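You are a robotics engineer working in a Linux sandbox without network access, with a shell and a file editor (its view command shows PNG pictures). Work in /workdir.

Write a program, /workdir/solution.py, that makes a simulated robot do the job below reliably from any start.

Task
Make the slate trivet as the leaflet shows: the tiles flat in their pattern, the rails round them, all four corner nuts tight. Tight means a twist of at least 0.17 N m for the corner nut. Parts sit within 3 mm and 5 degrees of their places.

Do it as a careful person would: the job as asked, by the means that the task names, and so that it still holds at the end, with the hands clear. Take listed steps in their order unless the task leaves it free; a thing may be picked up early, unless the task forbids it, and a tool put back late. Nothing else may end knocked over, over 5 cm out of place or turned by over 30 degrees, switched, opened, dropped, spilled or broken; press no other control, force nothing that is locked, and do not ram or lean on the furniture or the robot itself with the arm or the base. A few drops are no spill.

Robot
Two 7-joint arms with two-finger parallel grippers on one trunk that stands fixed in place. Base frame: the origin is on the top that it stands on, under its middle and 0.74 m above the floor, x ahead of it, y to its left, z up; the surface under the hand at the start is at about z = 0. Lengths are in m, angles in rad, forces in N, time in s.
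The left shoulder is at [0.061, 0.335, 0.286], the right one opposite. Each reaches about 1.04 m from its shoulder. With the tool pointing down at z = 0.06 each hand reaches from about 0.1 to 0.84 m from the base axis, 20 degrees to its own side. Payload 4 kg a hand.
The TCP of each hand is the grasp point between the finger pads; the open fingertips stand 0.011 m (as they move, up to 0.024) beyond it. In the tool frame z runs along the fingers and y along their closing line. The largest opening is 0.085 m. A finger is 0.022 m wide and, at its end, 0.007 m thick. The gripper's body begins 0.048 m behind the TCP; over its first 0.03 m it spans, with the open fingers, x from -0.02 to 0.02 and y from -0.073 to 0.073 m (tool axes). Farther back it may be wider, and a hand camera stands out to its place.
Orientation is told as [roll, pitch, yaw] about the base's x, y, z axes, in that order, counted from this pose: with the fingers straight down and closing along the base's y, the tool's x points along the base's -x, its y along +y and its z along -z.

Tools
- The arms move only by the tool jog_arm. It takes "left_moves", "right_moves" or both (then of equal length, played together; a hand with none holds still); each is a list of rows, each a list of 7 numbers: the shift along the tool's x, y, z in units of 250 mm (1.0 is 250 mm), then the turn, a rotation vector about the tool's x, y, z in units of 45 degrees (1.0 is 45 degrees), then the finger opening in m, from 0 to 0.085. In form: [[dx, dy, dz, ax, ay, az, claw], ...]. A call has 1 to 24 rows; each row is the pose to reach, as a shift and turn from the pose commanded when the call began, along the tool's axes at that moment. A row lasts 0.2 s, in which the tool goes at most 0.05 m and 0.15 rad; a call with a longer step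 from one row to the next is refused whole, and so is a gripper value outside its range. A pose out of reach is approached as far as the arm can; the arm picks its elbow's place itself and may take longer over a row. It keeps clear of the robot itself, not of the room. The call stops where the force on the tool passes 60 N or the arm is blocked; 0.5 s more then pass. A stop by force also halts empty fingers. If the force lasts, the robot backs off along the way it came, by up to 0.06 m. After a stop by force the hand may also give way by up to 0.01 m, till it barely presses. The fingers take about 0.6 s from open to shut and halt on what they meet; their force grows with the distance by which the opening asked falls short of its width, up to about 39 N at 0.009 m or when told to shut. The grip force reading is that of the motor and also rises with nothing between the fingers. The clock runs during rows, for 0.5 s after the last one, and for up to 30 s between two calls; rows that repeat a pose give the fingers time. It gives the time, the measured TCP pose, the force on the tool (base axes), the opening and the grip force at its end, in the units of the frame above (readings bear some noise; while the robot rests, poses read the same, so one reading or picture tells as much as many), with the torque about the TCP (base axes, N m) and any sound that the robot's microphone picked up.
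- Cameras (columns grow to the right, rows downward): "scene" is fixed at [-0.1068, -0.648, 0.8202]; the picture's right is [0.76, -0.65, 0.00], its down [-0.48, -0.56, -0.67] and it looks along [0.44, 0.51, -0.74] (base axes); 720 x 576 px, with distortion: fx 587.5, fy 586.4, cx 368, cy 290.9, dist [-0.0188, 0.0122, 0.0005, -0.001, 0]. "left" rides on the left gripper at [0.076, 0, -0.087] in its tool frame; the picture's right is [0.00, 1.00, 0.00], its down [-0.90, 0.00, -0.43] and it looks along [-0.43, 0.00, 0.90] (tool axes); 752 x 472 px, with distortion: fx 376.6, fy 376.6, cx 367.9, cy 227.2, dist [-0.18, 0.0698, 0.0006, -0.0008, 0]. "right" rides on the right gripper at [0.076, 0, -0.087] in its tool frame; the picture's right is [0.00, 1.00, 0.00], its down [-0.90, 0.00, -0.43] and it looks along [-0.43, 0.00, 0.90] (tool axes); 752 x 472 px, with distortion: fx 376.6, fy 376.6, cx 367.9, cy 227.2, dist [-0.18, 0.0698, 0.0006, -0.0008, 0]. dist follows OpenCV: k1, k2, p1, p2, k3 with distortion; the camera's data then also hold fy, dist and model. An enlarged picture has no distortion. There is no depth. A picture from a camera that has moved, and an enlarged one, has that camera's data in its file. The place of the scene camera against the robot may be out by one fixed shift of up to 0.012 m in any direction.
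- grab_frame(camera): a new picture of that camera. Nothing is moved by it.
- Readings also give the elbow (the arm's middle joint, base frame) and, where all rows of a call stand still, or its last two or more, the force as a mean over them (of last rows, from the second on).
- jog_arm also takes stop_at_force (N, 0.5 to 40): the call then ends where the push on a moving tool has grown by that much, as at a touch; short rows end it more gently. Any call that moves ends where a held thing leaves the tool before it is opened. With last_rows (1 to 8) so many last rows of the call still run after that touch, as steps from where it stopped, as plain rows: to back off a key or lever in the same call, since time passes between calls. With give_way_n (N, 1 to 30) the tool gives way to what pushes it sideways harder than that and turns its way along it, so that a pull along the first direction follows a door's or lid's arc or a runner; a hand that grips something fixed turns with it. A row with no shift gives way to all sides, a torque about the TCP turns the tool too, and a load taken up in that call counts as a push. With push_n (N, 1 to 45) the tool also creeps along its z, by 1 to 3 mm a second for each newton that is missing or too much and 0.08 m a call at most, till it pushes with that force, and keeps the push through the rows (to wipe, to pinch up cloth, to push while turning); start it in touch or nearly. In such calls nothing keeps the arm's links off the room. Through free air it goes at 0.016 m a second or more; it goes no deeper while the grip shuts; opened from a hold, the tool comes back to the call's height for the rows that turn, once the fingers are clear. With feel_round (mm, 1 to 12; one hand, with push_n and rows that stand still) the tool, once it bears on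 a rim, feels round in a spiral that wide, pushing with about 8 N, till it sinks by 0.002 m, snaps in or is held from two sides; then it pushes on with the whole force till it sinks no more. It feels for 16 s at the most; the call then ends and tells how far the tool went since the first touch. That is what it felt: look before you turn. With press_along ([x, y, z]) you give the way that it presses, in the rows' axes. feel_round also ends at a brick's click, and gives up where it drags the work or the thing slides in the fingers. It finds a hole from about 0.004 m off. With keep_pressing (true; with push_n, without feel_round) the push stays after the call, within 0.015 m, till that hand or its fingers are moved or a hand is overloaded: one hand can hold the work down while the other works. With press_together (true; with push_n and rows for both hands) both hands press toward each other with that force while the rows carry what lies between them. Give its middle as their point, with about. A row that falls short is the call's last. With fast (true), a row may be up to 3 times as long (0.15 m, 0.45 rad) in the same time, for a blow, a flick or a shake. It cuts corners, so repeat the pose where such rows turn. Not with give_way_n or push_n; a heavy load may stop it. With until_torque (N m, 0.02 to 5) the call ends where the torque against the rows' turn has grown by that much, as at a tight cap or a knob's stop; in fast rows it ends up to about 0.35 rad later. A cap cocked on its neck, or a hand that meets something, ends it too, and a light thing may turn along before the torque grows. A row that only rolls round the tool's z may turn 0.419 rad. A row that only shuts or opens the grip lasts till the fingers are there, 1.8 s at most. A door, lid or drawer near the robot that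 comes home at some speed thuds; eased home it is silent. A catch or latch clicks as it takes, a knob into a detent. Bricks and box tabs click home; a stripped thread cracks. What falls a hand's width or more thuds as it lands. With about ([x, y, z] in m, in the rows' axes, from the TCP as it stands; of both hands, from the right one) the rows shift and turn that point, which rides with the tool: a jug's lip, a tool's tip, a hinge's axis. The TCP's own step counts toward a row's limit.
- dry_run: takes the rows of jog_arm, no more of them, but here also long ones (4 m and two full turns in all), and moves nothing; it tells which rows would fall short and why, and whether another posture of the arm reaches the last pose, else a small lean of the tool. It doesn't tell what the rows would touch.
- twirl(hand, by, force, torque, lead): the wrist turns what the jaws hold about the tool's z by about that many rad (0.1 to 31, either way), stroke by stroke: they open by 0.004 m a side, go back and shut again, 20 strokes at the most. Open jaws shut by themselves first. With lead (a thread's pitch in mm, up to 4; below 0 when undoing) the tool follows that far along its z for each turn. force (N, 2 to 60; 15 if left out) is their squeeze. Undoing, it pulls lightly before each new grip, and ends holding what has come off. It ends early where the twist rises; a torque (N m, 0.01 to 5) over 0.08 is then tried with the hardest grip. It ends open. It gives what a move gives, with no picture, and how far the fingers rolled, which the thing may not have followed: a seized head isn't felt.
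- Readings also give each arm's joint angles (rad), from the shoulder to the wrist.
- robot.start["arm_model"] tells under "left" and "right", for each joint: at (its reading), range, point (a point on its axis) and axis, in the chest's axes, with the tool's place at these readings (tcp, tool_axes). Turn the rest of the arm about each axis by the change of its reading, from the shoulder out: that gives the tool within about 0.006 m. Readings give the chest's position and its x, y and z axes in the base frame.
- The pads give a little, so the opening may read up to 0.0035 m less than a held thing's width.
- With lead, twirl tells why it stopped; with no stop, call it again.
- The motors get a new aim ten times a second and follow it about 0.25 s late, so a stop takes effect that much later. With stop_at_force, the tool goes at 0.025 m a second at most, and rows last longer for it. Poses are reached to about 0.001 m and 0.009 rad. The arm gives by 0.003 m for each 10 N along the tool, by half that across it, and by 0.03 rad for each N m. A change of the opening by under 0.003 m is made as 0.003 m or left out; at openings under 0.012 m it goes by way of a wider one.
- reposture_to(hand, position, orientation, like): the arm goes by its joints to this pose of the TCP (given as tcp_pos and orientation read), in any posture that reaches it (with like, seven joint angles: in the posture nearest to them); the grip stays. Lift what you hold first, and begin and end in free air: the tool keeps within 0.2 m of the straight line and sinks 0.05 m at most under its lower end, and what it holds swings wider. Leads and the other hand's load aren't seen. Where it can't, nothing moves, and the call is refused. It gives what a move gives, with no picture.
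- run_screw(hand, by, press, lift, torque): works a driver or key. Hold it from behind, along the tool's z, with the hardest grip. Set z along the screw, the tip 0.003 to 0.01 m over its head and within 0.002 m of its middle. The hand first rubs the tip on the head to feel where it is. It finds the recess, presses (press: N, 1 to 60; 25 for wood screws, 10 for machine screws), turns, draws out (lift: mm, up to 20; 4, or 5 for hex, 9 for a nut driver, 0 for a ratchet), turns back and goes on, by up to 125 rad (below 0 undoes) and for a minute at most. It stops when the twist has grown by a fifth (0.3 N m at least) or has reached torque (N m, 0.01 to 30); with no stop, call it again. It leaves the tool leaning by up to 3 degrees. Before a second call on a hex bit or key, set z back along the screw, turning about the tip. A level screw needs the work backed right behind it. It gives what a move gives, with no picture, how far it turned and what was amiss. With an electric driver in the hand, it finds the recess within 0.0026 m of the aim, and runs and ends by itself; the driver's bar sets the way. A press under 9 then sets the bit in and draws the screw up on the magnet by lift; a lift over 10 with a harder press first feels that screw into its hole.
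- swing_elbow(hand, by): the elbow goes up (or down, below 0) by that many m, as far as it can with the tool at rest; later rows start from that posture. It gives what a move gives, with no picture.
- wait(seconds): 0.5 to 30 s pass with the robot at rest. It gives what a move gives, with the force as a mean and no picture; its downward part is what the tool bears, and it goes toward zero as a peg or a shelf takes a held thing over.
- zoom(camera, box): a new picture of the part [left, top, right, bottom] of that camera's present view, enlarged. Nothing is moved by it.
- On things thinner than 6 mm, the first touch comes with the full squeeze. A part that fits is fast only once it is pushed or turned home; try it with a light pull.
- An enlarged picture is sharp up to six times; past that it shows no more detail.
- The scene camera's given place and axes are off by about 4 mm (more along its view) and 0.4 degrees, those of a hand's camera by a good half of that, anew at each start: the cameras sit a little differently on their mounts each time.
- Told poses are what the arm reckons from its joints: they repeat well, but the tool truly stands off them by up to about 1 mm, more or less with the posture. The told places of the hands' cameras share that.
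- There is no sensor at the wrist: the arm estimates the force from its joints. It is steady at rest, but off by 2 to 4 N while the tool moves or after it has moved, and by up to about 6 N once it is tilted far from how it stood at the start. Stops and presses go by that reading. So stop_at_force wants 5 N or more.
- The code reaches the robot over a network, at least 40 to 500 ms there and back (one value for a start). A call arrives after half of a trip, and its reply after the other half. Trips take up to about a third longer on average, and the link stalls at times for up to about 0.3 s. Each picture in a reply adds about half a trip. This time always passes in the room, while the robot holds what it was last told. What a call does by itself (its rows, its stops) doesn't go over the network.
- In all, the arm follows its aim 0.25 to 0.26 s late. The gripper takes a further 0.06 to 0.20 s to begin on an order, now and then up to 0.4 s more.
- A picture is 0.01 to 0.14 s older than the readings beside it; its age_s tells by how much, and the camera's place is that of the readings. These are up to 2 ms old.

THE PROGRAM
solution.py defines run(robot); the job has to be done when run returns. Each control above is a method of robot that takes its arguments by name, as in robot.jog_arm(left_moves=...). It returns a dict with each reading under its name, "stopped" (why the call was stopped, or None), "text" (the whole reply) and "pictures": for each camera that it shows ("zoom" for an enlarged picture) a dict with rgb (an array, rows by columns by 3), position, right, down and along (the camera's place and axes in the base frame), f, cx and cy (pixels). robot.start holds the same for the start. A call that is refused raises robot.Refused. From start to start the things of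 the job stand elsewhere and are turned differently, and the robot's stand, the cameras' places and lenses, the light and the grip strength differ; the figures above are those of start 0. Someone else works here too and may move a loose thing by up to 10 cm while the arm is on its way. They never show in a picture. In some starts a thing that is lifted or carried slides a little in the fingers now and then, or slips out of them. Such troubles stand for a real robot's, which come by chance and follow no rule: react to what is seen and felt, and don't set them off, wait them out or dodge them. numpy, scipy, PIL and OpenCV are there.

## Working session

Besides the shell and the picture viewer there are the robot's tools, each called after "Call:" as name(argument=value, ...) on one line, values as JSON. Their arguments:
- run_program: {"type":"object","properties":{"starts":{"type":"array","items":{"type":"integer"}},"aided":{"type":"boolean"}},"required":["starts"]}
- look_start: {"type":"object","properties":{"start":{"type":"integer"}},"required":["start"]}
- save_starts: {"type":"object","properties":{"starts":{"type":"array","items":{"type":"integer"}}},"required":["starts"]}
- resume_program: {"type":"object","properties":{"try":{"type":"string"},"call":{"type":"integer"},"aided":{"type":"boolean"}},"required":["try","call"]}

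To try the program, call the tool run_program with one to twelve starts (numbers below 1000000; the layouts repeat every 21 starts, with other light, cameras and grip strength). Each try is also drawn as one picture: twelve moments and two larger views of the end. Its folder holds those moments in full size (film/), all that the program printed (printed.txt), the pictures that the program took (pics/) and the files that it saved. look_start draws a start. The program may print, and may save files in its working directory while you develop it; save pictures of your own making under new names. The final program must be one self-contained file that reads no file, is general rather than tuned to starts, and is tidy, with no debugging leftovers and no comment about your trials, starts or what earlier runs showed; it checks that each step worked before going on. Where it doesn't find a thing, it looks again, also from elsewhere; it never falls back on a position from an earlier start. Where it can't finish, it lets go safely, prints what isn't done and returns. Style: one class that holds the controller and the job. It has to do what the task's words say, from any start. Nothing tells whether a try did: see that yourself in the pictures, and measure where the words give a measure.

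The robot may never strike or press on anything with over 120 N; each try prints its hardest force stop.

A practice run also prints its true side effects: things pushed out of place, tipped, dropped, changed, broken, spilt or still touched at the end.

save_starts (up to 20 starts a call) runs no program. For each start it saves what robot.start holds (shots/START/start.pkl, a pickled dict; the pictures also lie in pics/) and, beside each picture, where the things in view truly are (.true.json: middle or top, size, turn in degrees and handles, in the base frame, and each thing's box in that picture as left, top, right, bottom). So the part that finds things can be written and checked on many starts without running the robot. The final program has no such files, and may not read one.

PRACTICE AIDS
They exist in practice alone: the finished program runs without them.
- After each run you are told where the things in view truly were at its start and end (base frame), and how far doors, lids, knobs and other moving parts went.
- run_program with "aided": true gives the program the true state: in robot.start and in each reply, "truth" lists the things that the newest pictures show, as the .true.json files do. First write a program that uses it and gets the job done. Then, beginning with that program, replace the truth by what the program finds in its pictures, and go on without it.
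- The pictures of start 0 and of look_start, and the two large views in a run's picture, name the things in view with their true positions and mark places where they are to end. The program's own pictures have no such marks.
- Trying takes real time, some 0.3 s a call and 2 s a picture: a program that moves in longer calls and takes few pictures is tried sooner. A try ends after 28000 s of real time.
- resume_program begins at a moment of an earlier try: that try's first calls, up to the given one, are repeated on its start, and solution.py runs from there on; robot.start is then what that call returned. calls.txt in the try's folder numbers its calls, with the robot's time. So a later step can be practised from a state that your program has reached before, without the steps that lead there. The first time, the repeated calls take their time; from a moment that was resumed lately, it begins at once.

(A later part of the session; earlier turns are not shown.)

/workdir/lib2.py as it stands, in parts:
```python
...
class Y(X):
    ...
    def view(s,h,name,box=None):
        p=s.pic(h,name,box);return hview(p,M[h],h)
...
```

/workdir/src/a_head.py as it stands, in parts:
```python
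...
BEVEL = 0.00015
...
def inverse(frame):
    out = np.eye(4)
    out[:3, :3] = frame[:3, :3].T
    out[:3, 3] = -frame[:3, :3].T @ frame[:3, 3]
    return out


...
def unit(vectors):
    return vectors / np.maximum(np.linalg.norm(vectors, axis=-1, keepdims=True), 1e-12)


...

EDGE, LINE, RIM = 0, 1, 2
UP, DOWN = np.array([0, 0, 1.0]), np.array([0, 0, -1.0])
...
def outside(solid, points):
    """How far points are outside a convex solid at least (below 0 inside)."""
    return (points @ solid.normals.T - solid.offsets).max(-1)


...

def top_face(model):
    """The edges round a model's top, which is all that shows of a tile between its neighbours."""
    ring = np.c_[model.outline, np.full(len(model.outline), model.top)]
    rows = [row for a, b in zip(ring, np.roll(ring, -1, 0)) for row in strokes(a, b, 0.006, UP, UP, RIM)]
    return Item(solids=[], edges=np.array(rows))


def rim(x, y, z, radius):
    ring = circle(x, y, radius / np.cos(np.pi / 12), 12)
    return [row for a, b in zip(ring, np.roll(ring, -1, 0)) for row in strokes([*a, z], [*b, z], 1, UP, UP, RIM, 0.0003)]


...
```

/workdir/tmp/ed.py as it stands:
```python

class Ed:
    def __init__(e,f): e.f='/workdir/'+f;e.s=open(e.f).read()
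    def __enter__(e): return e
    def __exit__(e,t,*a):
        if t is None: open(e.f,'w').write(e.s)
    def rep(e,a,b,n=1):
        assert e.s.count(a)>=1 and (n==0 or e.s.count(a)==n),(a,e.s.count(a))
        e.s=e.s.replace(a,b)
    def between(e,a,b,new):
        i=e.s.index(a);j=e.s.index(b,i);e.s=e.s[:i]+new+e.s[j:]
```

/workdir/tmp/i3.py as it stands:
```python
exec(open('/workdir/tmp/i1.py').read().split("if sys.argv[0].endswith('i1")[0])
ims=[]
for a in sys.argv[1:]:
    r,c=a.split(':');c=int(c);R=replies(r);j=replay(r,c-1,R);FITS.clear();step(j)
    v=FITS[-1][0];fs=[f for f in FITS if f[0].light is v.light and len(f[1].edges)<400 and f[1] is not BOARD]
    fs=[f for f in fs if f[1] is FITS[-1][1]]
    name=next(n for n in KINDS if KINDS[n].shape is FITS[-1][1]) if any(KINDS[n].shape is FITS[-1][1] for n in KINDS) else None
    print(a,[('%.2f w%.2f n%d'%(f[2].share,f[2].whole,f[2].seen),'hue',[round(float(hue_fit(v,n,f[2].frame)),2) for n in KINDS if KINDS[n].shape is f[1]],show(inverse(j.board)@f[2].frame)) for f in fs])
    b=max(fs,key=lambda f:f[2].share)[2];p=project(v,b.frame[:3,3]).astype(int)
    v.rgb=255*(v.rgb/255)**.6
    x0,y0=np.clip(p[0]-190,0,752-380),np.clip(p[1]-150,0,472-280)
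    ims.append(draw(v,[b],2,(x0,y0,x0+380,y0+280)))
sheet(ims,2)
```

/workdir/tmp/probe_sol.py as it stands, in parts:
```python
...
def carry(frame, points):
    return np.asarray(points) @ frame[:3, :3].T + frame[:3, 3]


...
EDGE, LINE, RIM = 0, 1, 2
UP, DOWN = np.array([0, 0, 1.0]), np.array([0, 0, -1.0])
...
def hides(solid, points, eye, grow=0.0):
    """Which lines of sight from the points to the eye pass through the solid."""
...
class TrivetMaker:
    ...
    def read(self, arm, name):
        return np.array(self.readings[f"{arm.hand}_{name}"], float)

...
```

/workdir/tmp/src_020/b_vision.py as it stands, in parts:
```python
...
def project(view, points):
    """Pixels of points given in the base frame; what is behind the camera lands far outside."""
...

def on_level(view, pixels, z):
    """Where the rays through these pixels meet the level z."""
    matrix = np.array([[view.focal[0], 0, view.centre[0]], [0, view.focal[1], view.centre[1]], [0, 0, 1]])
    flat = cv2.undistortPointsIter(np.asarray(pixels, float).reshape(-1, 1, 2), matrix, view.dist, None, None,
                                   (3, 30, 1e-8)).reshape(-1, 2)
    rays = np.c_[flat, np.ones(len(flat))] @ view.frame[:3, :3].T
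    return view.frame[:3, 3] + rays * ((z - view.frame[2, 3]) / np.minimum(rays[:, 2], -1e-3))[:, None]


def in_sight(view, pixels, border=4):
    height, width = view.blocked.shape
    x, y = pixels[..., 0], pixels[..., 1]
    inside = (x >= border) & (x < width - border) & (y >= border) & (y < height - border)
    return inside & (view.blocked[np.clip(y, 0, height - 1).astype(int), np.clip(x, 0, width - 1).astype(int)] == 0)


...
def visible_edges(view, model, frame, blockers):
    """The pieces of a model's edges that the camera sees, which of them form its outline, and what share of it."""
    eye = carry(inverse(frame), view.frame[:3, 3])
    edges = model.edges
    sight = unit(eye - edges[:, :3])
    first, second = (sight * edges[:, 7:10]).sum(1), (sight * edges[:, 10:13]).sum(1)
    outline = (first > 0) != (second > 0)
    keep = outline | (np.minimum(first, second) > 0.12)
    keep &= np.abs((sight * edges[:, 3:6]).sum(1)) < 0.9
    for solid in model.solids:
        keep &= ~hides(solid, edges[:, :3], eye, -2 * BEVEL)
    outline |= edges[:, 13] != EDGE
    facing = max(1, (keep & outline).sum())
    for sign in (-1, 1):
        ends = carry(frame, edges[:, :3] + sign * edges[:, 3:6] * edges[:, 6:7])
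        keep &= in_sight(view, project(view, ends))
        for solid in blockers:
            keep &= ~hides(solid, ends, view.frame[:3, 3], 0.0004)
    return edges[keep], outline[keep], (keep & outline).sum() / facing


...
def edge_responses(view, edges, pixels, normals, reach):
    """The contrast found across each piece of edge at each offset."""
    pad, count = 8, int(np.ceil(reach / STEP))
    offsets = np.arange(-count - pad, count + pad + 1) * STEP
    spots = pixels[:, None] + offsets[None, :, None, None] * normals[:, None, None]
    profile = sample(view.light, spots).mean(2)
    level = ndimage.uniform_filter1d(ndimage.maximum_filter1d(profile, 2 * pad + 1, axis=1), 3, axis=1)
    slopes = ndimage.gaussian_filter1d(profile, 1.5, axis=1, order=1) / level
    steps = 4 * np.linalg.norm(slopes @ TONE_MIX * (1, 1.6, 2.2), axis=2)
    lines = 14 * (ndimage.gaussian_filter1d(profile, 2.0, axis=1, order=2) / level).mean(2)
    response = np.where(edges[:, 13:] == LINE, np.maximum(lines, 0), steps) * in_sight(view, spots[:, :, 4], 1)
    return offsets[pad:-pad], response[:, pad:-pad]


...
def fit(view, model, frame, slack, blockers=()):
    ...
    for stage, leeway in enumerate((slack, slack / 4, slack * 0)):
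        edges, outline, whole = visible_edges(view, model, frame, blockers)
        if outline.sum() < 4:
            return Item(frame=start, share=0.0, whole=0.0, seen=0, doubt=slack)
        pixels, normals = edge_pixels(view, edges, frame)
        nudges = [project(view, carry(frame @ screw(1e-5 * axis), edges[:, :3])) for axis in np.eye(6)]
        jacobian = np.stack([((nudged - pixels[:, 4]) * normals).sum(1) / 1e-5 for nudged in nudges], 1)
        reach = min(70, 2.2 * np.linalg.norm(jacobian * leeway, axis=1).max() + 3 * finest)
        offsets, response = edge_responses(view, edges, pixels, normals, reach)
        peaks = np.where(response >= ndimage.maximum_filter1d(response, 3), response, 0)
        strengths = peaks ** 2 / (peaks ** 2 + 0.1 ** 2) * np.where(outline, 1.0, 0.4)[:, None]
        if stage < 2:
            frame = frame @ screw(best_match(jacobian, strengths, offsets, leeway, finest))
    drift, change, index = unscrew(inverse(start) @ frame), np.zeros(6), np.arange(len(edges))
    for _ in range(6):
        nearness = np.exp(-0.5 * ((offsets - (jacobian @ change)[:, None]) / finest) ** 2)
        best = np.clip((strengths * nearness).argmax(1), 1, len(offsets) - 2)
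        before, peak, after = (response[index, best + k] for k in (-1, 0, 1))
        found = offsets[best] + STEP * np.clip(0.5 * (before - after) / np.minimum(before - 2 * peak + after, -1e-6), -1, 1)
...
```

```bash
cd /workdir && for d in runs/02[01]_*; do echo "== $d"; grep -v " laid, " $d/printed.txt | cut -c1-130 | awk '{k=$0; sub(/^ *[0-9.]+ s +\[[0-9]+\] /,"",k); if(k!=p) print; p=k}' | head -22; done
```

```text
== runs/020_start3
  113.6 s  [48] the long rail stopped 26 mm above its place
  136.2 s  [69] the long rail stopped 28 mm above its place
  687.1 s  [506] the nut stopped 7 mm above its place
  697.4 s  [517] the nut stopped 8 mm above its place
  757.6 s  [539] nut tight: the hardest grip turns it no further
  831.5 s  [568] the nut isn't tight yet (4.5 mm above the rail)
  882.1 s  [582] nut tight: the hardest grip turns it no further
  900.6 s  [593] the nut stopped 6 mm above its place
  969.5 s  [618] nut tight: the hardest grip turns it no further
 1061.8 s  [661] the trivet is finished
== runs/020_start6
  344.9 s  [238] the beige tile stopped 6 mm above its place
  531.6 s  [402] the short rail stopped 7 mm above its place
  606.0 s  [472] the short rail stopped 6 mm above its place
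  619.9 s  [487] the short rail stopped 4 mm above its place
  626.4 s  [494] the short rail stopped 7 mm above its place
  647.9 s  [514] the short rail stopped 4 mm above its place
  659.2 s  [526] the short rail stopped 7 mm above its place
  731.9 s  [562] nut tight: the hardest grip turns it no further
  788.7 s  [588] the nut isn't tight yet (5.4 mm above the rail)
  830.6 s  [602] the nut isn't tight yet (3.8 mm above the rail)
  870.7 s  [615] nut tight: the hardest grip turns it no further
 1048.8 s  [685] the trivet is finished
== runs/021_start0
  552.1 s  [358] the beige tile needs a closer look
  552.1 s  [358] the black tile needs a closer look
  923.4 s  [569] nut tight
 1539.7 s  [718] the black tile needs a closer look
 1546.0 s  [722] the fingers met something on the way down beside the black tile
 1550.7 s  [726] the trivet is finished
== runs/021_start11
  251.4 s  [134] the left hand was stopped: stopped in row 5 (left hand): the arm was blocked (forearm on something outside); the 
  349.0 s  [204] the left hand was stopped: stopped in row 6 (left hand): the arm was blocked; the commanded pose is now the measu
  352.8 s  [207] the left hand was stopped: stopped in row 2 (left hand): the arm was blocked; the commanded pose is now the measu
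  359.6 s  [210] the left hand was stopped: stopped in row 16 (left hand): the arm was blocked; the commanded pose is now the meas
  365.1 s  [213] the left hand was stopped: stopped in row 10 (left hand): the arm was blocked; the commanded pose is now the meas
  423.0 s  [249] the fingers did not close on the beige tile as they should
  430.3 s  [254] the beige tile isn't where it was
  497.4 s  [296] the black tile isn't where it was
  582.4 s  [333] the top of the black tile isn't felt where it should be
  686.7 s  [421] giving up: too much has gone wrong with this step
  690.7 s  [424] not done: black tile, black tile, grey tile, grey tile, short rail, short rail, nut, nut, nut, nut
== runs/021_start13
   99.2 s  [35] the left hand was stopped: stopped in row 9 (left hand): the arm was blocked; the commanded pose is now the measur
  329.2 s  [190] the left hand was stopped: stopped in row 11 (left hand): the arm was blocked; the commanded pose is now the meas
  387.7 s  [235] the left hand was stopped: stopped in row 3 (left hand): the arm was blocked (forearm on something outside); the 
  390.1 s  [237] the left hand was stopped: stopped in row 2 (left hand): the arm was blocked; the commanded pose is now the measu
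  392.9 s  [239] the left hand was stopped: stopped in row 4 (left hand): the arm was blocked; the commanded pose is now the measu
  395.3 s  [241] the left hand was stopped: stopped in row 3 (left hand): the arm was blocked (forearm on something outside); the 
  397.7 s  [243] the left hand was stopped: stopped in row 2 (left hand): the arm was blocked (forearm on something outside); the 
  400.0 s  [245] the left hand was stopped: stopped in row 2 (left hand): the arm was blocked; the commanded pose is now the measu
  402.4 s  [247] the left hand was stopped: stopped in row 2 (left hand): the arm was blocked (forearm on something outside); the 
  405.1 s  [249] the left hand was stopped: stopped in row 4 (left hand): the arm was blocked (forearm on something outside); the 
  407.4 s  [251] the left hand was stopped: stopped in row 2 (left hand): the arm was blocked (forearm on something outside); the 
  417.5 s  [256] the left hand was stopped: stopped in row 3 (left hand): the arm was blocked; the commanded pose is now the measu
  420.6 s  [259] the left hand was stopped: stopped in row 2 (left hand): the arm was blocked (forearm on something outside); the 
  434.9 s  [269] the left hand was stopped: stopped in row 11 (left hand): the arm was blocked (forearm on something outside); the
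  434.9 s  [269] giving up: too much has gone wrong with this step
  443.8 s  [273] the hands could not be cleared: the left hand was stopped: stopped in row 2 (left hand): the arm was blocked (for
  443.8 s  [273] not done: beige tile, black tile, black tile, grey tile, grey tile, short rail, short rail, nut, nut, nut, nut
== runs/021_start15
  180.0 s  [76] the orange tile slipped out of the right hand
  336.7 s  [174] the right hand has no clear way
  363.6 s  [183] the beige tile slipped out of the right hand
  621.9 s  [340] the top of the grey tile isn't felt where it should be
  698.8 s  [390] the black tile needs a closer look
  922.2 s  [457] nut tight
  977.7 s  [479] the nut isn't on its stud
 1012.2 s  [503] the nut stopped 13 mm above its place
 1025.6 s  [515] the nut stopped 14 mm above its place
 1039.1 s  [527] the nut stopped 13 mm above its place
 1053.1 s  [539] the nut stopped 17 mm above its place
 1080.8 s  [561] the nut stopped 12 mm above its place
 1094.1 s  [573] the nut stopped 14 mm above its place
 1107.5 s  [585] the nut stopped 15 mm above its place
 1121.2 s  [597] the nut stopped 16 mm above its place
 1150.5 s  [621] the nut stopped 14 mm above its place
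 1171.4 s  [640] the nut stopped 15 mm above its place
 1184.8 s  [652] the nut stopped 16 mm above its place
 1184.8 s  [652] giving up: too much has gone wrong with this step
 1198.0 s  [662] not done: nut, nut, nut
== runs/021_start18
   51.5 s  [20] the left hand was stopped: stopped in row 6 (left hand): the arm was blocked; the commanded pose is now the measur
  136.3 s  [69] the fingers did not close on the orange tile as they should
  782.9 s  [439] nut tight
 1429.9 s  [600] the trivet is finished
== runs/021_start2
  152.0 s  [62] the long rail slipped out of the right hand
  591.2 s  [364] the black tile needs a closer look
  593.8 s  [366] the black tile isn't where it was
  666.0 s  [400] no black tile can be found
 1339.3 s  [694] giving up: too much has gone wrong with this step
 1345.9 s  [697] not done: black tile, short rail, short rail, nut, nut, nut, nut
== runs/021_start20
   73.7 s  [27] the left hand was stopped: stopped in row 10 (left hand): the arm was blocked (forearm on something outside); the 
  101.2 s  [37] the left hand fell short of its aim
  262.5 s  [140] the left hand was stopped: stopped in row 8 (left hand): the force on the tool passed its limit at 63 N (the read
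  342.4 s  [196] the left hand was stopped: stopped in row 6 (left hand): the arm was blocked (forearm on something outside); the 
  378.1 s  [219] the beige tile isn't where it was
  417.3 s  [238] the left hand was stopped: stopped in row 2 (left hand): the arm was blocked; the commanded pose is now the measu
  431.4 s  [244] the left hand was stopped: stopped in row 14 (left hand): the arm was blocked; the commanded pose is now the meas
  574.5 s  [329] the grey tile stopped 12 mm above its place
  583.1 s  [337] the grey tile stopped 3 mm above its place
  606.5 s  [352] the left hand was stopped: stopped in row 15 (left hand): the arm was blocked (forearm on something outside); the
  660.7 s  [386] the black tile needs a closer look
  695.2 s  [412] the orange tile needs a closer look
  909.9 s  [472] nut tight
 1527.8 s  [612] the orange tile needs a closer look
 1529.9 s  [614] the orange tile isn't where it was
 1563.8 s  [634] the left hand was stopped: stopped in row 3 (left hand): the arm was blocked (forearm on something outside); the 
 1586.0 s  [645] the left hand was stopped: stopped in row 11 (left hand): the arm was blocked (forearm on something outside); the
 1608.5 s  [656] the left hand was stopped: stopped in row 16 (left hand): the arm was blocked (forearm on something outside); the
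 1626.3 s  [666] the left hand was stopped: stopped in row 10 (left hand): the arm was blocked (forearm on something outside); the
 1652.4 s  [679] the left hand was stopped: stopped in row 17 (left hand): the arm was blocked (forearm on something outside); the
 1658.2 s  [683] the left hand was stopped: stopped in row 2 (left hand): the arm was blocked (forearm on something outside); the 
 1702.3 s  [710] the left hand was stopped: stopped in row 14 (left hand): the arm was blocked (forearm on something outside); the
== runs/021_start4
  423.7 s  [287] the black tile isn't where it was
  483.2 s  [318] no black tile can be found
 1052.5 s  [589] giving up: too much has gone wrong with this step
 1056.4 s  [591] not done: black tile, grey tile, grey tile, short rail, short rail, nut, nut, nut, nut
== runs/021_start5
  526.7 s  [371] the grey tile stopped 15 mm above its place
  545.5 s  [388] the beige tile needs a closer look
  594.3 s  [428] the short rail isn't where it was
  682.7 s  [465] no short rail can be found
  836.6 s  [542] the top of the short rail isn't felt where it should be
 1077.0 s  [629] nut tight
 1273.0 s  [675] the right hand was stopped: stopped in row 1 (right hand): the arm was blocked (upper arm on something outside); 
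 1325.2 s  [703] the right hand was stopped: stopped in row 10 (right hand): the arm was blocked; the commanded pose is now the me
 1364.3 s  [717] the right hand was stopped: stopped in row 11 (right hand): the arm was blocked; the commanded pose is now the me
 1470.2 s  [741] the right hand was stopped: stopped in row 10 (right hand): the arm was blocked (upper arm on something outside);
 1516.3 s  [756] nut tight
 1742.6 s  [823] the green tile needs a closer look
 1742.6 s  [823] the beige tile needs a closer look
 1742.6 s  [823] the black tile needs a closer look
 1742.6 s  [823] the grey tile needs a closer look
 1775.6 s  [859] the fingers met something on the way down beside the grey tile
 1782.9 s  [864] the black tile needs a closer look
 1789.5 s  [868] the fingers met something on the way down beside the black tile
 1799.9 s  [878] the trivet is finished
== runs/021_start7
  151.3 s  [56] the long rail stopped 27 mm above its place
  164.0 s  [67] the long rail stopped 26 mm above its place
  244.7 s  [121] the left hand has no clear way
  354.8 s  [182] the left hand was stopped: stopped in row 3 (left hand): the arm was blocked; the commanded pose is now the measu
  445.4 s  [243] the left hand was stopped: stopped in row 2 (left hand): the arm was blocked (forearm on something outside); the 
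  448.4 s  [245] the left hand was stopped: stopped in row 3 (left hand): the arm was blocked (forearm on something outside); the 
  451.8 s  [247] the left hand was stopped: stopped in row 2 (left hand): the arm was blocked; the commanded pose is now the measu
  458.8 s  [249] the left hand was stopped: stopped in row 20 (left hand): the arm was blocked; the commanded pose is now the meas
  478.5 s  [262] the left hand was stopped: stopped in row 2 (left hand): the arm was blocked; the commanded pose is now the measu
  482.7 s  [265] the left hand was stopped: stopped in row 2 (left hand): the arm was blocked (forearm on something outside); the 
  491.3 s  [271] the left hand was stopped: stopped in row 3 (left hand): the arm was blocked; the commanded pose is now the measu
  495.7 s  [274] the left hand was stopped: stopped in row 2 (left hand): the arm was blocked; the commanded pose is now the measu
  501.3 s  [278] the left hand was stopped: stopped in row 4 (left hand): the arm was blocked (hand on something outside); the com
  707.3 s  [406] the grey tile isn't where it was
  771.7 s  [437] no grey tile can be found
 1423.8 s  [701] giving up: too much has gone wrong with this step
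 1428.6 s  [703] not done: grey tile, short rail, short rail, nut, nut, nut, nut
== runs/021_start8
  319.3 s  [184] the beige tile isn't where it was
  624.3 s  [378] the beige tile needs a closer look
  637.1 s  [389] the black tile needs a closer look
  639.3 s  [391] the black tile isn't where it was
  712.3 s  [429] no black tile can be found
 1324.7 s  [698] giving up: too much has gone wrong with this step
 1329.9 s  [700] not done: black tile, short rail, short rail, nut, nut, nut, nut
== runs/021_start9
  216.8 s  [125] the fingers did not close on the green tile as they should
  221.3 s  [129] the green tile isn't where it was
  540.4 s  [340] the black tile needs a closer look
  572.4 s  [364] the black tile isn't where it was
  629.5 s  [395] no black tile can be found
 1209.6 s  [671] giving up: too much has gone wrong with this step
 1217.8 s  [674] not done: black tile, short rail, short rail, nut, nut, nut, nut
```

```bash
cd /workdir && cp -r src tmp/src_021 && cat tmp/i1.py && python - <<'P'
exec(open('tmp/ed.py').read())
with Ed('src/b_vision.py') as e:
    e.between('''    outline |= edges[:, 13] != EDGE
    facing''','''def edge_pixels''','''    outline |= edges[:, 13] != EDGE
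    facing, top = max(1, (keep & outline).sum()), edges[:, 9:10] > 0.99
    # Neighbours of the same height hide a part's sides, which makes its top edges its outline.
    for solid in blockers:
        outline |= top[:, 0] & hides(solid, carry(frame, edges[:, :3] - 0.006 * UP), view.frame[:3, 3])
    for sign in (-1, 1):
        ends = edges[:, :3] + sign * edges[:, 3:6] * edges[:, 6:7]
        keep &= in_sight(view, project(view, carry(frame, ends)))
        for solid in blockers:
            keep &= ~hides(solid, carry(frame, ends + 0.0015 * top * UP), view.frame[:3, 3], 0.0004)
    return edges[keep], outline[keep], min(1.0, (keep & outline).sum() / facing)


''')
P
python tmp/i3.py 21_2:366 21_4:287 21_7:406 21_8:391 21_9:364 21_20:614 21_11:296 21_8:184 2>&1 | cut -c1-420
```

```text
exec(open('/workdir/tmp/rp.py').read())
def inspect(r,cs,k=1,cols=2,last=2):
    R=replies(r);ims=[]
    for c in cs:
        j=replay(r,c,R);c0=j.count;FITS.clear();j.checkpoint=lambda:None;step(j)
        print('from',c0,'to',j.robot.count,'board',show(j.board),[(a.load.name,show(inverse(a.load.grip))) for a in j.arms if a.load])
        views=[]
        for f in FITS:
            if not any(f[0].light is v.light for v in views): views.append(f[0])
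        for v in views:
            fs=[f for f in FITS if f[0].light is v.light]
            print('   ',[('%d e %.2f'%(len(f[1].edges),f[2].share),show(inverse(f[3])@f[2].frame)) for f in fs][-4:])
            ims.append(draw(fs[-1][0],[f[2] for f in fs[-last:]],k))
    sheet(ims[:6],cols);return j
if sys.argv[0].endswith('i1.py'): inspect(sys.argv[1],map(int,sys.argv[2:]))
21_2:366 [('1.00 w0.50 n17', 'hue', [0.95, 1.0], '[-89.2 -35.5 -0.0 | 0.00 -0.00 179.89]')]
21_4:287 [('1.00 w0.47 n16', 'hue', [0.62, 1.0], '[88.4 36.4 0.0 | 0.00 0.00 0.01]')]
21_7:406 [('0.74 w0.68 n23', 'hue', [1.0, 1.0], '[-89.8 35.2 0.0 | -0.00 -0.00 179.71]'), ('0.35 w0.68 n23', 'hue', [0.62, 0.62], '[-108.6 35.5 0.0 | -0.06 -0.02 179.17]'), ('0.74 w0.68 n23', 'hue', [1.0, 1.0], '[-89.8 35.2 0.0 | -0.00 -0.00 179.71]'), ('0.35 w0.68 n23', 'hue', [0.62, 0.62], '[-108.6 35.5 0.0 | -0.06 -0.02 179.07]')]
mishap the black tile isn't where it was
21_8:391 [('0.60 w0.74 n25', 'hue', [0.48, 0.99], '[87.9 35.2 -0.0 | 0.00 0.00 -0.23]'), ('0.60 w0.59 n20', 'hue', [0.49, 0.99], '[87.9 35.1 -0.0 | -0.00 0.00 -0.29]')]
21_9:364 [('1.00 w0.50 n17', 'hue', [0.96, 1.0], '[87.8 36.0 0.1 | 0.00 -0.00 0.08]')]
21_20:614 [('0.92 w0.75 n24', 'hue', [0.99, 0.0], '[-0.2 35.2 0.1 | -0.00 -0.00 45.09]')]
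21_11:296 [('1.00 w0.68 n23', 'hue', [0.97, 1.0], '[88.9 34.1 -0.2 | 0.00 0.00 0.29]')]
mishap the beige tile isn't where it was
21_8:184 [('1.00 w1.00 n37', 'hue', [0.3], '[-340.1 260.3 -19.4 | 0.07 -0.11 -23.36]'), ('1.00 w1.00 n37', 'hue', [0.3], '[-340.1 260.4 -19.6 | 0.07 -0.11 -23.36]'), ('1.00 w1.00 n37', 'hue', [0.3], '[-340.1 260.4 -19.5 | 0.07 -0.11 -23.37]')]
```

View /workdir/tmp/a.png

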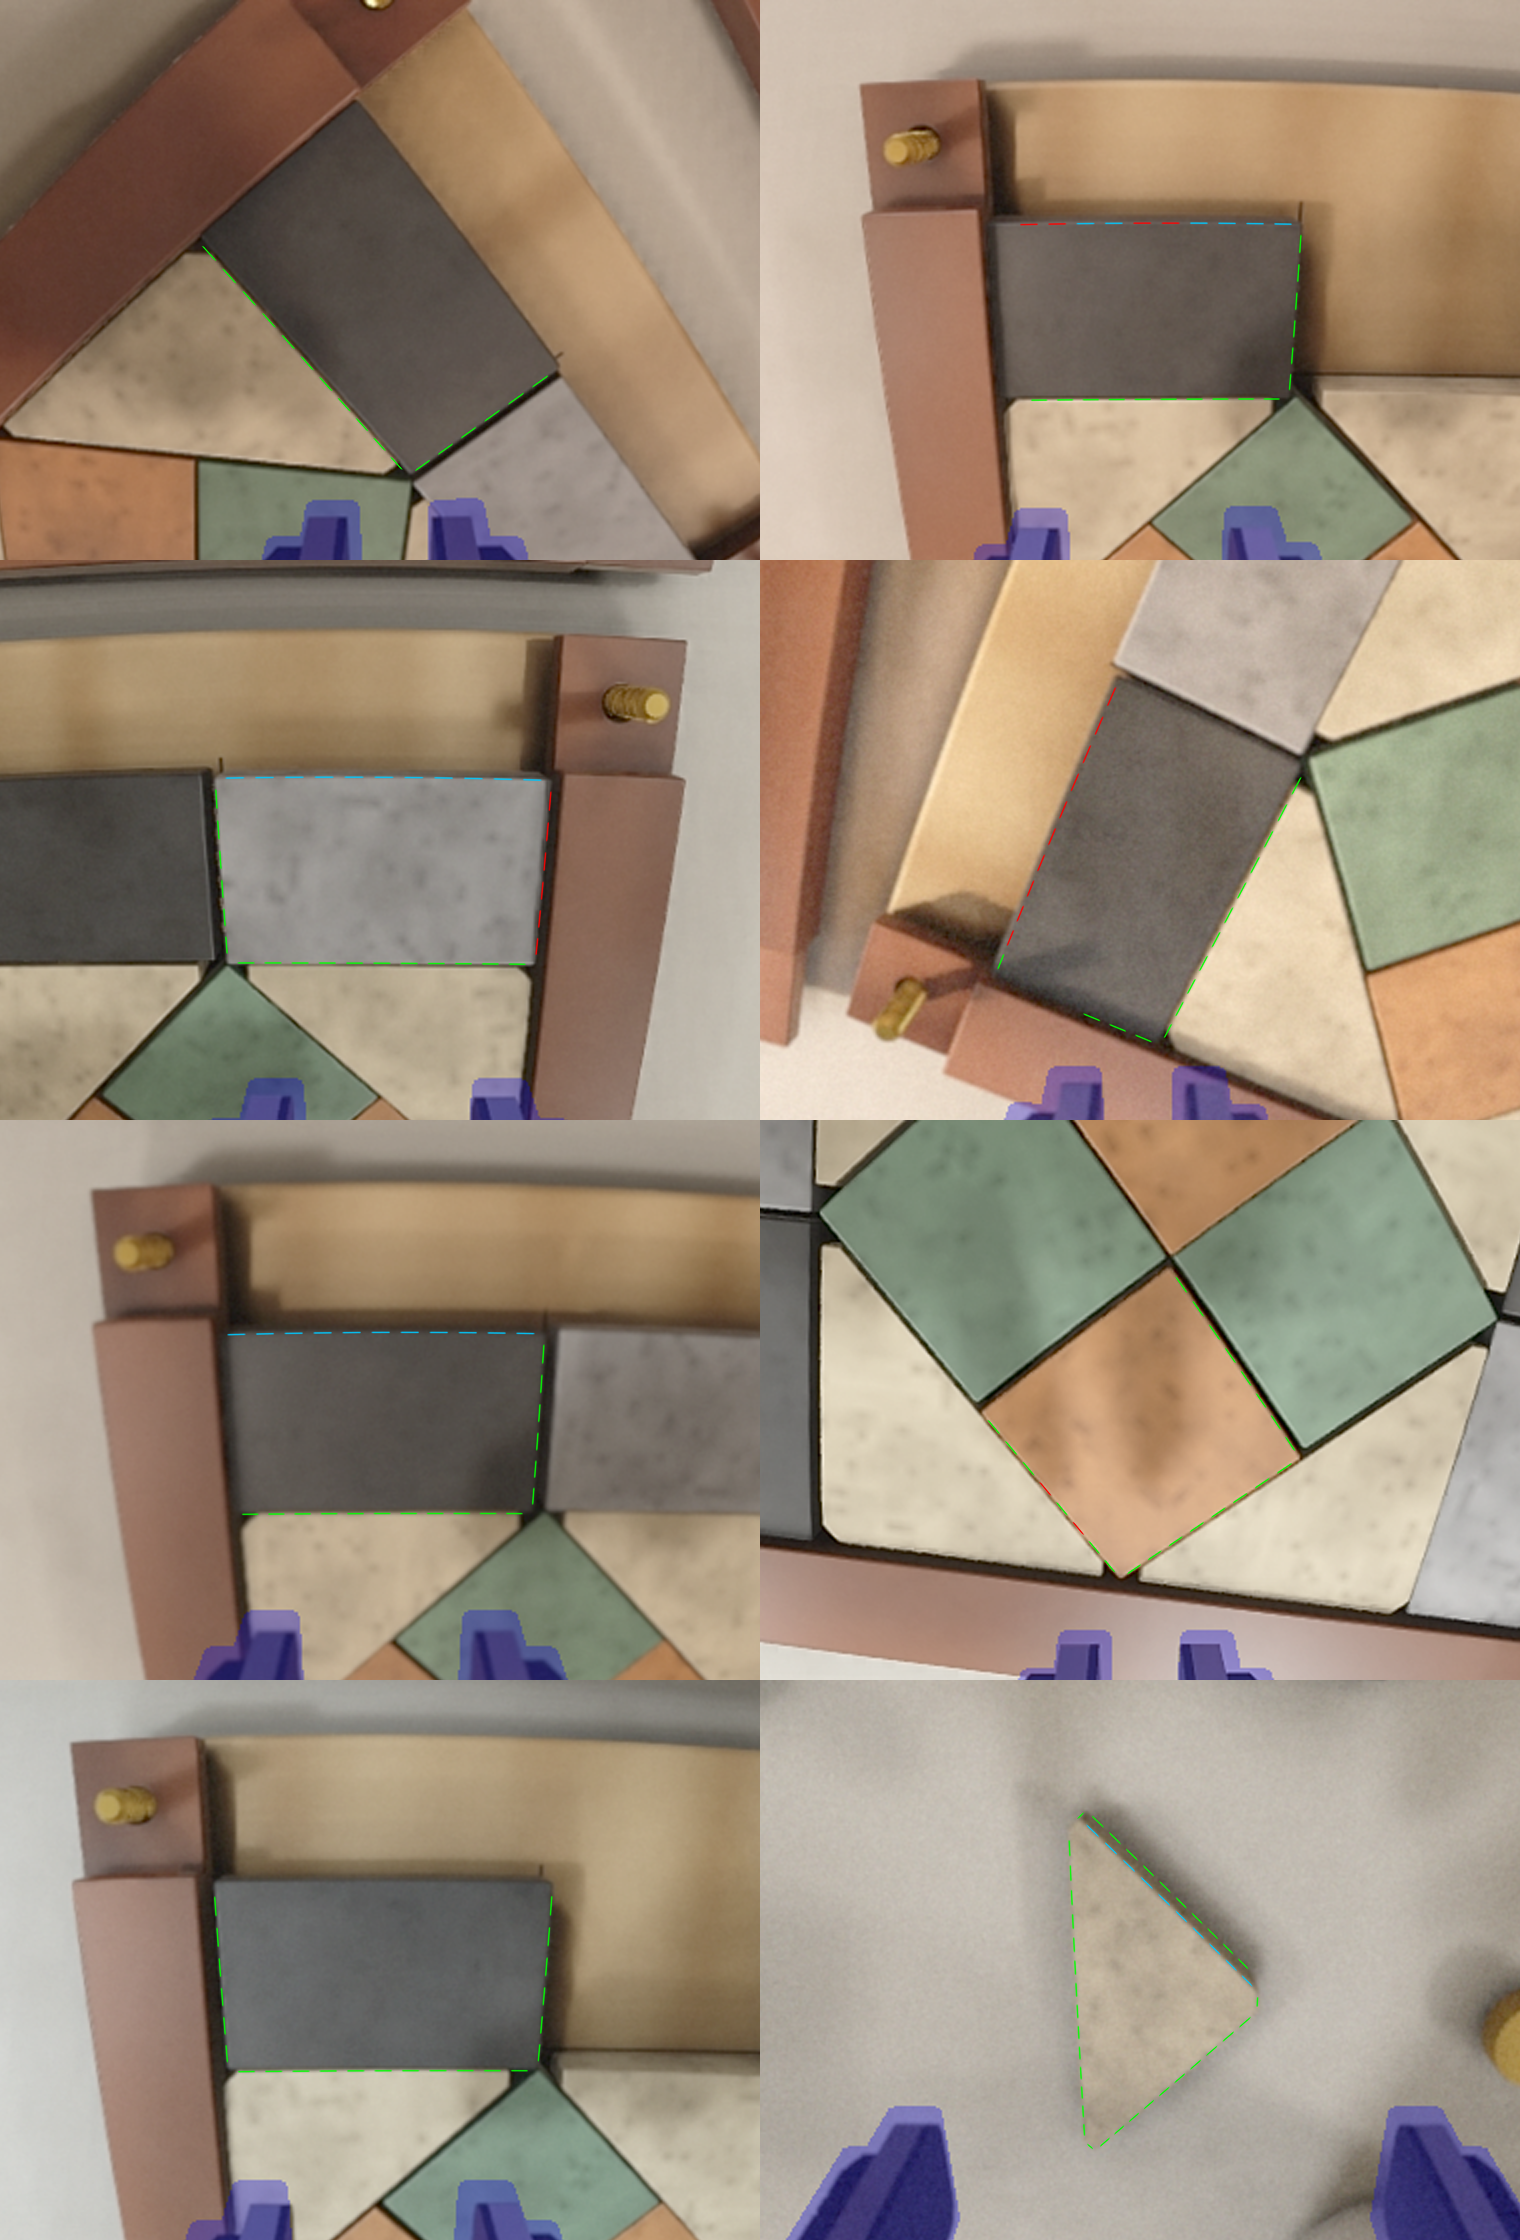

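```bash
cd /workdir && python - <<'P'
exec(open('tmp/ed.py').read())
with Ed('src/a_head.py') as e:
    e.rep('EDGE, LINE, RIM = 0, 1, 2','EDGE, LINE, RIM, JOINT = range(4)')
    e.between('def top_face(model):','def rim(x','')
with Ed('src/b_vision.py') as e:
    e.between('def on_level(','def in_sight','')
    e.between('''    eye = carry(inverse(frame), view.frame[:3, 3])''','''def edge_pixels''','''    eye, edges = carry(inverse(frame), view.frame[:3, 3]), model.edges.copy()
    sight = unit(eye - edges[:, :3])
    first, second = (sight * edges[:, 7:10]).sum(1), (sight * edges[:, 10:13]).sum(1)
    outline = (first > 0) != (second > 0)
    facing = max(1, (outline | (edges[:, 13] != EDGE)).sum())
    for solid in blockers:
        beside = outside(solid, carry(frame, edges[:, :3] + 0.003 * (edges[:, 10:13] - UP))) < 0
        edges[beside & (edges[:, 9] > 0.99) & (edges[:, 13] == EDGE), 13] = JOINT
    outline |= (edges[:, 13] != EDGE) & (first > 0.12)
    keep = (outline | (np.minimum(first, second) > 0.12)) & (np.abs((sight * edges[:, 3:6]).sum(1)) < 0.9)
    for solid in model.solids:
        keep &= ~hides(solid, edges[:, :3], eye, -2 * BEVEL)
    facing = max(1, (keep & outline & ((edges[:, 13] != JOINT) | (second <= 0))).sum())
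    for sign in (-1, 1):
        ends = carry(frame, edges[:, :3] + sign * edges[:, 3:6] * edges[:, 6:7])
        keep &= in_sight(view, project(view, ends))
        for solid in blockers:
            keep &= ~hides(solid, ends + 0.0015 * UP, view.frame[:3, 3], 0.0004)
    return edges[keep], outline[keep], min(1.0, (keep & outline).sum() / facing)


''')
    e.rep("    facing = max(1, (outline | (edges[:, 13] != EDGE)).sum())\n","")
    e.rep('"""The contrast found across each piece of edge at each offset."""','''"""The contrast found across each piece of edge at each offset, and how far it counts.

    At a joint between two parts, a part's own edge is where it gets darker outward; its neighbour's counts less.
    """''')
    e.rep("    return offsets[pad:-pad], response[:, pad:-pad]","""    worth = np.where((edges[:, 13:] == JOINT) & (slopes.mean(2) > 0), 0.3, 1.0)
    return offsets[pad:-pad], response[:, pad:-pad], worth[:, pad:-pad]""")
    e.rep("offsets, response = edge_responses","offsets, response, worth = edge_responses")
    e.rep("strengths = peaks ** 2 / (peaks ** 2 + 0.1 ** 2) * np.where","strengths = worth * peaks ** 2 / (peaks ** 2 + 0.1 ** 2) * np.where")
P
python tmp/i3.py 21_2:366 21_4:287 21_7:406 21_8:391 21_9:364 21_20:614 21_11:296 21_8:184 2>&1 | cut -c1-420
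```

```text
21_2:366 [('0.93 w0.82 n28', 'hue', [0.97, 1.0], '[-89.6 -35.5 0.0 | 0.00 0.00 179.67]')]
21_4:287 [('0.62 w0.76 n26', 'hue', [0.76, 1.0], '[87.2 36.4 0.0 | -0.00 -0.00 -0.23]'), ('0.63 w0.79 n27', 'hue', [0.68, 1.0], '[92.0 36.3 -0.5 | 0.00 0.08 -0.06]'), ('0.62 w0.76 n26', 'hue', [0.75, 1.0], '[87.2 36.4 0.0 | -0.00 -0.00 -0.26]'), ('0.62 w0.76 n26', 'hue', [0.74, 1.0], '[87.1 36.3 -0.5 | 0.00 0.08 -0.26]')]
21_7:406 [('0.79 w1.00 n34', 'hue', [1.0, 1.0], '[-89.2 35.2 0.1 | 0.00 -0.00 179.68]'), ('0.18 w0.97 n33', 'hue', [0.62, 0.62], '[-106.6 35.3 -0.1 | -0.04 -0.11 179.28]'), ('0.79 w1.00 n34', 'hue', [1.0, 1.0], '[-89.2 35.2 0.1 | 0.00 -0.00 179.67]'), ('0.53 w1.00 n34', 'hue', [0.38, 0.38], '[-117.7 35.4 -0.0 | -0.04 -0.11 179.81]')]
21_8:391 [('0.71 w1.00 n34', 'hue', [0.43, 1.0], '[89.1 35.8 -0.0 | -0.00 0.00 -0.28]'), ('0.74 w1.00 n34', 'hue', [0.43, 1.0], '[89.1 35.8 -0.0 | 0.00 0.00 -0.28]')]
21_9:364 [('0.64 w0.82 n28', 'hue', [0.99, 1.0], '[91.6 36.0 -0.0 | 0.00 0.00 0.02]'), ('0.64 w0.82 n28', 'hue', [0.99, 1.0], '[91.6 36.1 0.1 | 0.05 0.27 -0.03]'), ('0.61 w0.82 n28', 'hue', [0.95, 1.0], '[86.5 36.0 0.0 | -0.00 0.00 0.11]'), ('0.61 w0.82 n28', 'hue', [0.95, 1.0], '[86.5 36.0 0.1 | 0.05 0.27 0.08]')]
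21_20:614 [('0.75 w1.00 n40', 'hue', [0.99, 0.0], '[-0.2 35.1 0.1 | 0.00 0.00 45.13]'), ('0.78 w1.00 n40', 'hue', [0.99, 0.0], '[-0.2 35.1 0.1 | -0.00 -0.00 45.14]')]
21_11:296 [('0.71 w1.00 n34', 'hue', [0.93, 1.0], '[88.0 34.0 -0.1 | -0.00 0.00 0.06]'), ('0.32 w1.00 n34', 'hue', [0.6, 0.62], '[108.6 34.1 -0.6 | 0.04 0.09 0.14]'), ('0.68 w1.00 n34', 'hue', [0.94, 1.0], '[88.0 34.0 -0.2 | 0.00 0.00 0.08]'), ('0.56 w1.00 n34', 'hue', [0.38, 0.38], '[117.1 34.2 -0.6 | 0.04 0.09 0.01]')]
mishap the beige tile isn't where it was
21_8:184 [('1.00 w1.00 n37', 'hue', [0.3], '[-340.1 260.3 -19.4 | 0.07 -0.11 -23.36]'), ('1.00 w1.00 n37', 'hue', [0.3], '[-340.1 260.4 -19.6 | 0.07 -0.11 -23.36]'), ('1.00 w1.00 n37', 'hue', [0.3], '[-340.1 260.4 -19.5 | 0.07 -0.11 -23.37]')]
```

View /workdir/tmp/a.png

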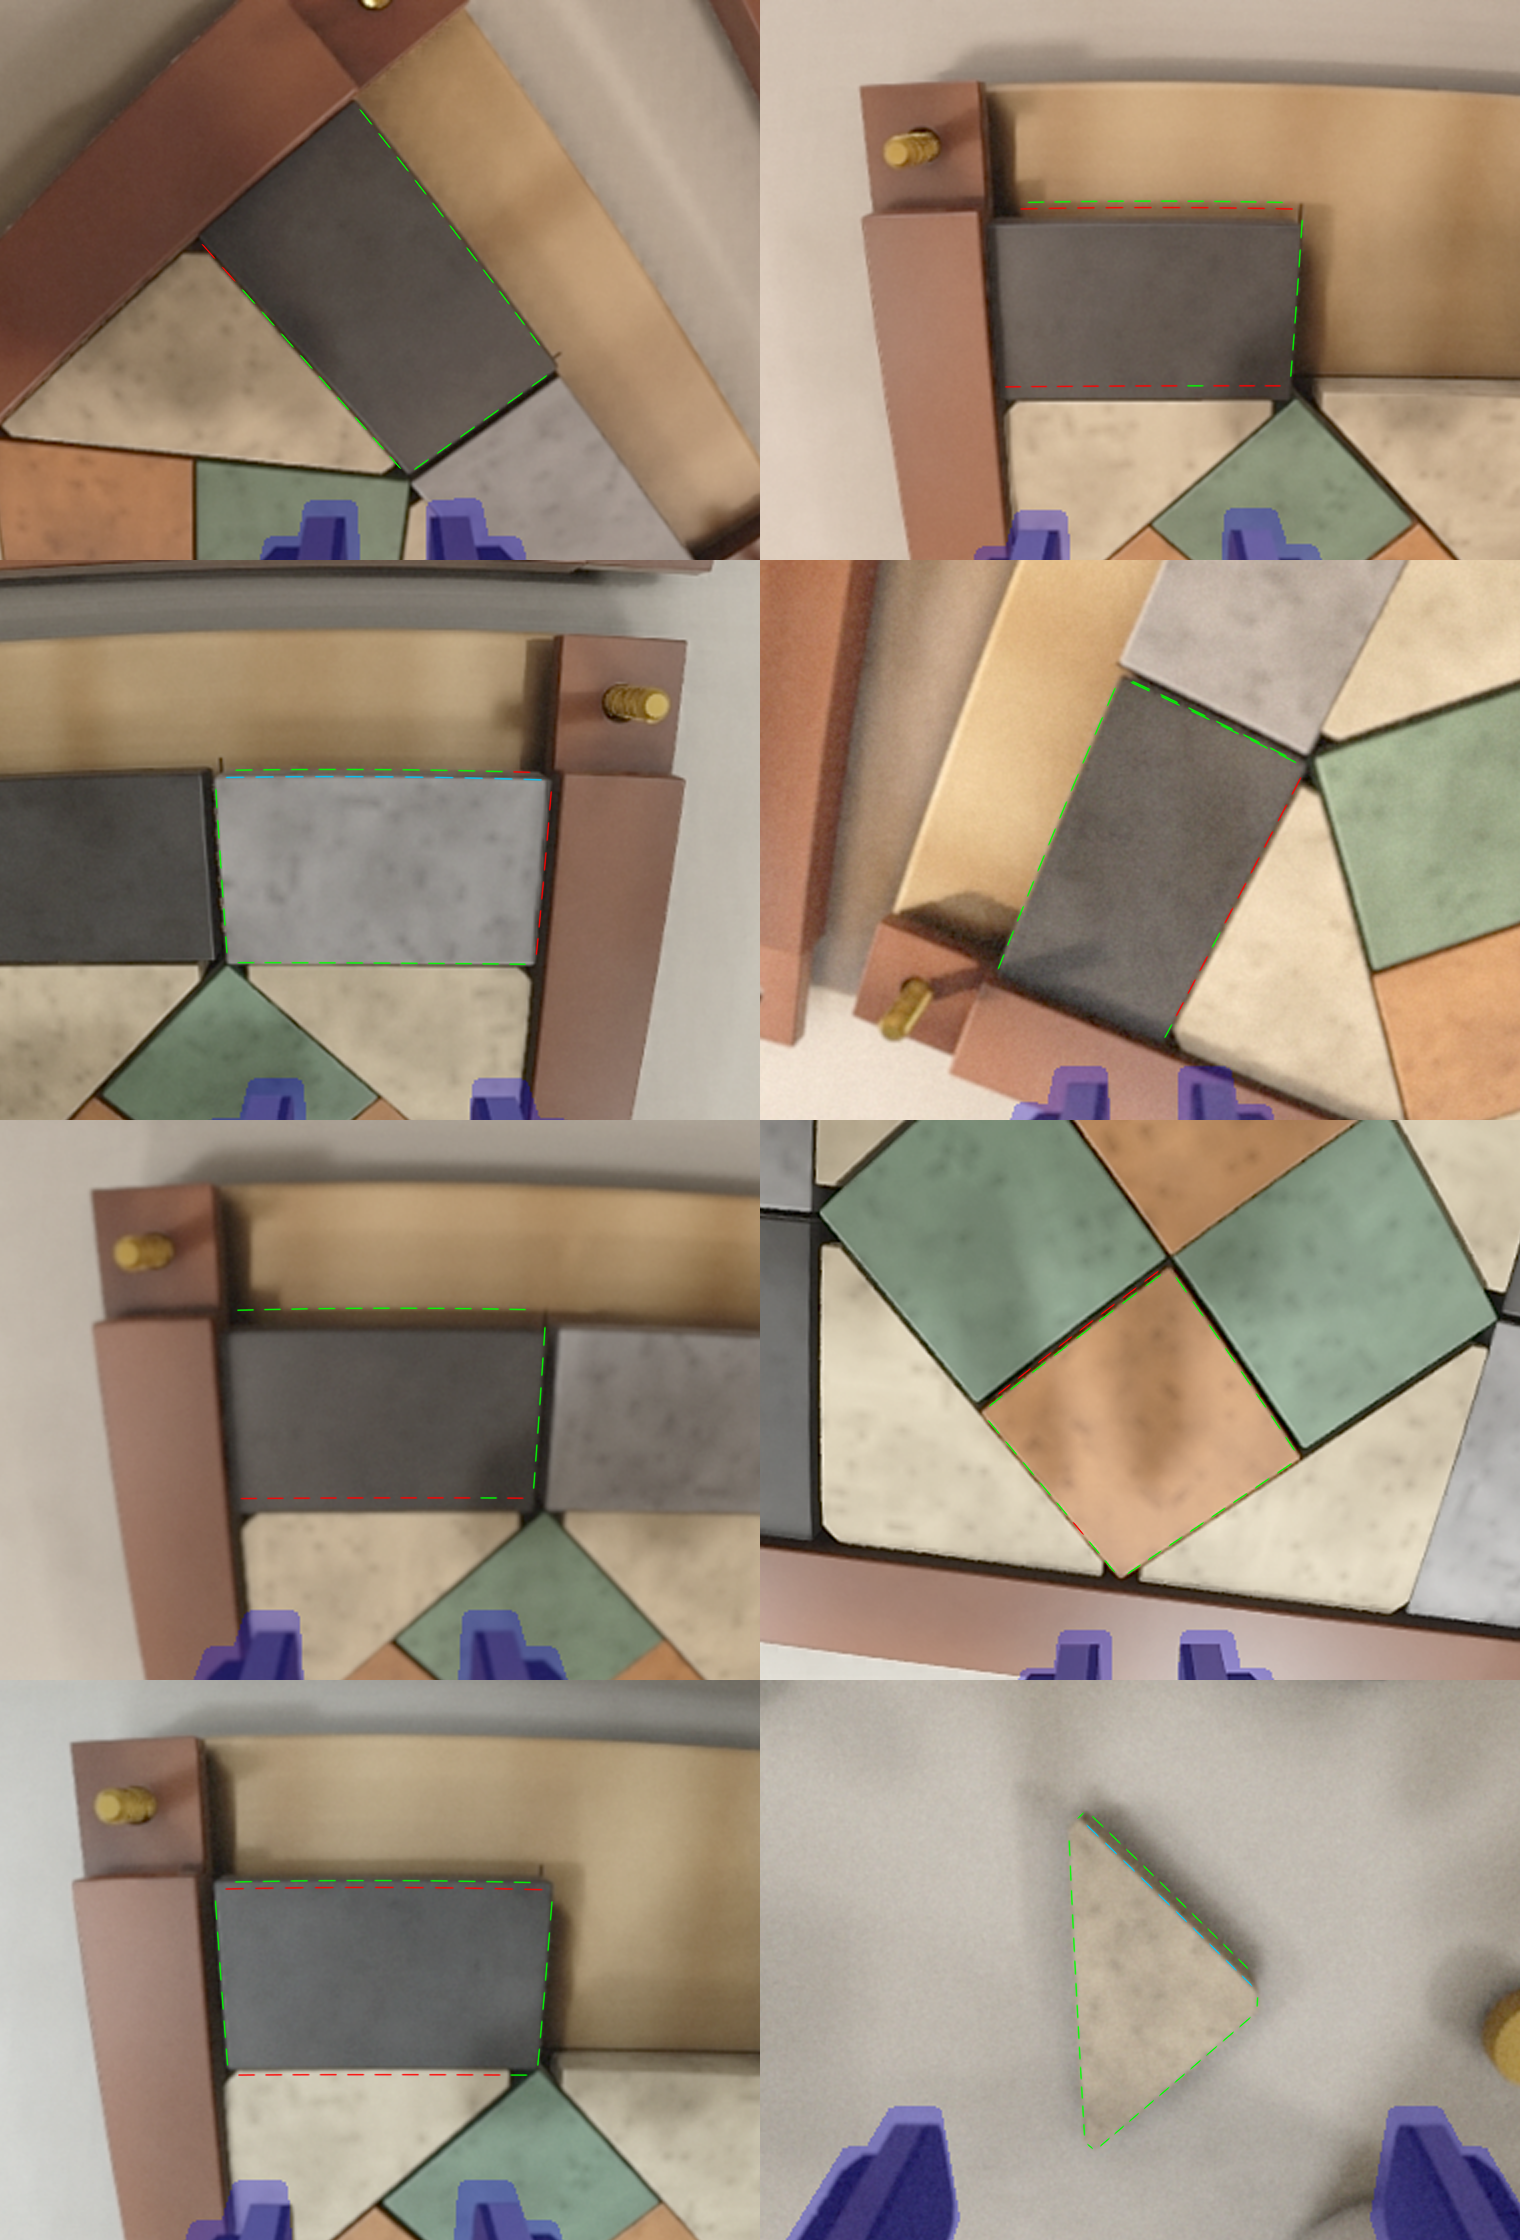

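```bash
cd /workdir && ls runs/021_start4 runs/021_start4/pics | head -30; ls runs/021_start4/film; tail -5 runs/021_start4/calls.txt; tail -30 runs/021_start4/printed.txt; ls runs/021_start4/pics | sed 's/^[0-9]*_//' | sort | uniq -c
```

```text
runs/021_start4:
calls.txt
film
film.png
pics
printed.txt
replies.pkl
solution.py
state

runs/021_start4/pics:
000_left.json
000_left.png
000_right.json
000_right.png
000_scene.json
000_scene.png
004_left.json
004_left.png
006_left.json
006_left.png
009_left.json
009_left.png
011_left.json
011_left.png
015_right.json
015_right.png
018_right.json
018_right.png
020_right.json
00_0s.png
01_49s.png
02_97s.png
03_125s.png
04_175s.png
05_244s.png
06_340s.png
07_471s.png
08_654s.png
09_772s.png
10_906s.png
11_1056s.png
587 1051.1 s reposture_to
588 1052.5 s jog_arm
589 1052.6 s grab_frame
590 1054.5 s wait
591 1056.4 s reposture_to
  123.4 s  [53] long rail laid, 0.9 mm and 0.1 degrees off
  137.2 s  [66] long rail laid, 0.2 mm and 0.1 degrees off
  158.1 s  [84] orange tile laid, 0.8 mm and 0.3 degrees off
  181.5 s  [101] orange tile laid, 0.1 mm and 0.3 degrees off
  205.5 s  [121] green tile laid, 0.6 mm and 0.3 degrees off
  230.4 s  [142] green tile laid, 0.6 mm and 0.1 degrees off
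  256.1 s  [161] beige tile laid, 0.5 mm and 0.4 degrees off
  282.7 s  [183] beige tile laid, 0.8 mm and 0.9 degrees off
  311.0 s  [205] beige tile laid, 0.5 mm and 0.1 degrees off
  347.5 s  [229] beige tile laid, 0.3 mm and 0.2 degrees off
  382.5 s  [255] black tile laid, 0.2 mm and 0.1 degrees off
  423.7 s  [287] the black tile isn't where it was
  483.2 s  [318] no black tile can be found
  529.8 s  [341] no black tile can be found
  568.1 s  [363] no black tile can be found
  622.4 s  [389] no black tile can be found
  668.6 s  [413] no black tile can be found
  729.5 s  [439] no black tile can be found
  790.1 s  [467] no black tile can be found
  832.5 s  [490] no black tile can be found
  892.5 s  [516] no black tile can be found
  947.5 s  [540] no black tile can be found
  993.4 s  [563] no black tile can be found
 1052.5 s  [589] no black tile can be found
 1052.5 s  [589] giving up: too much has gone wrong with this step
 1056.4 s  [591] not done: black tile, grey tile, grey tile, short rail, short rail, nut, nut, nut, nut
     39 left.json
     39 left.png
    152 right.json
    152 right.png
      1 scene.json
      1 scene.png
```

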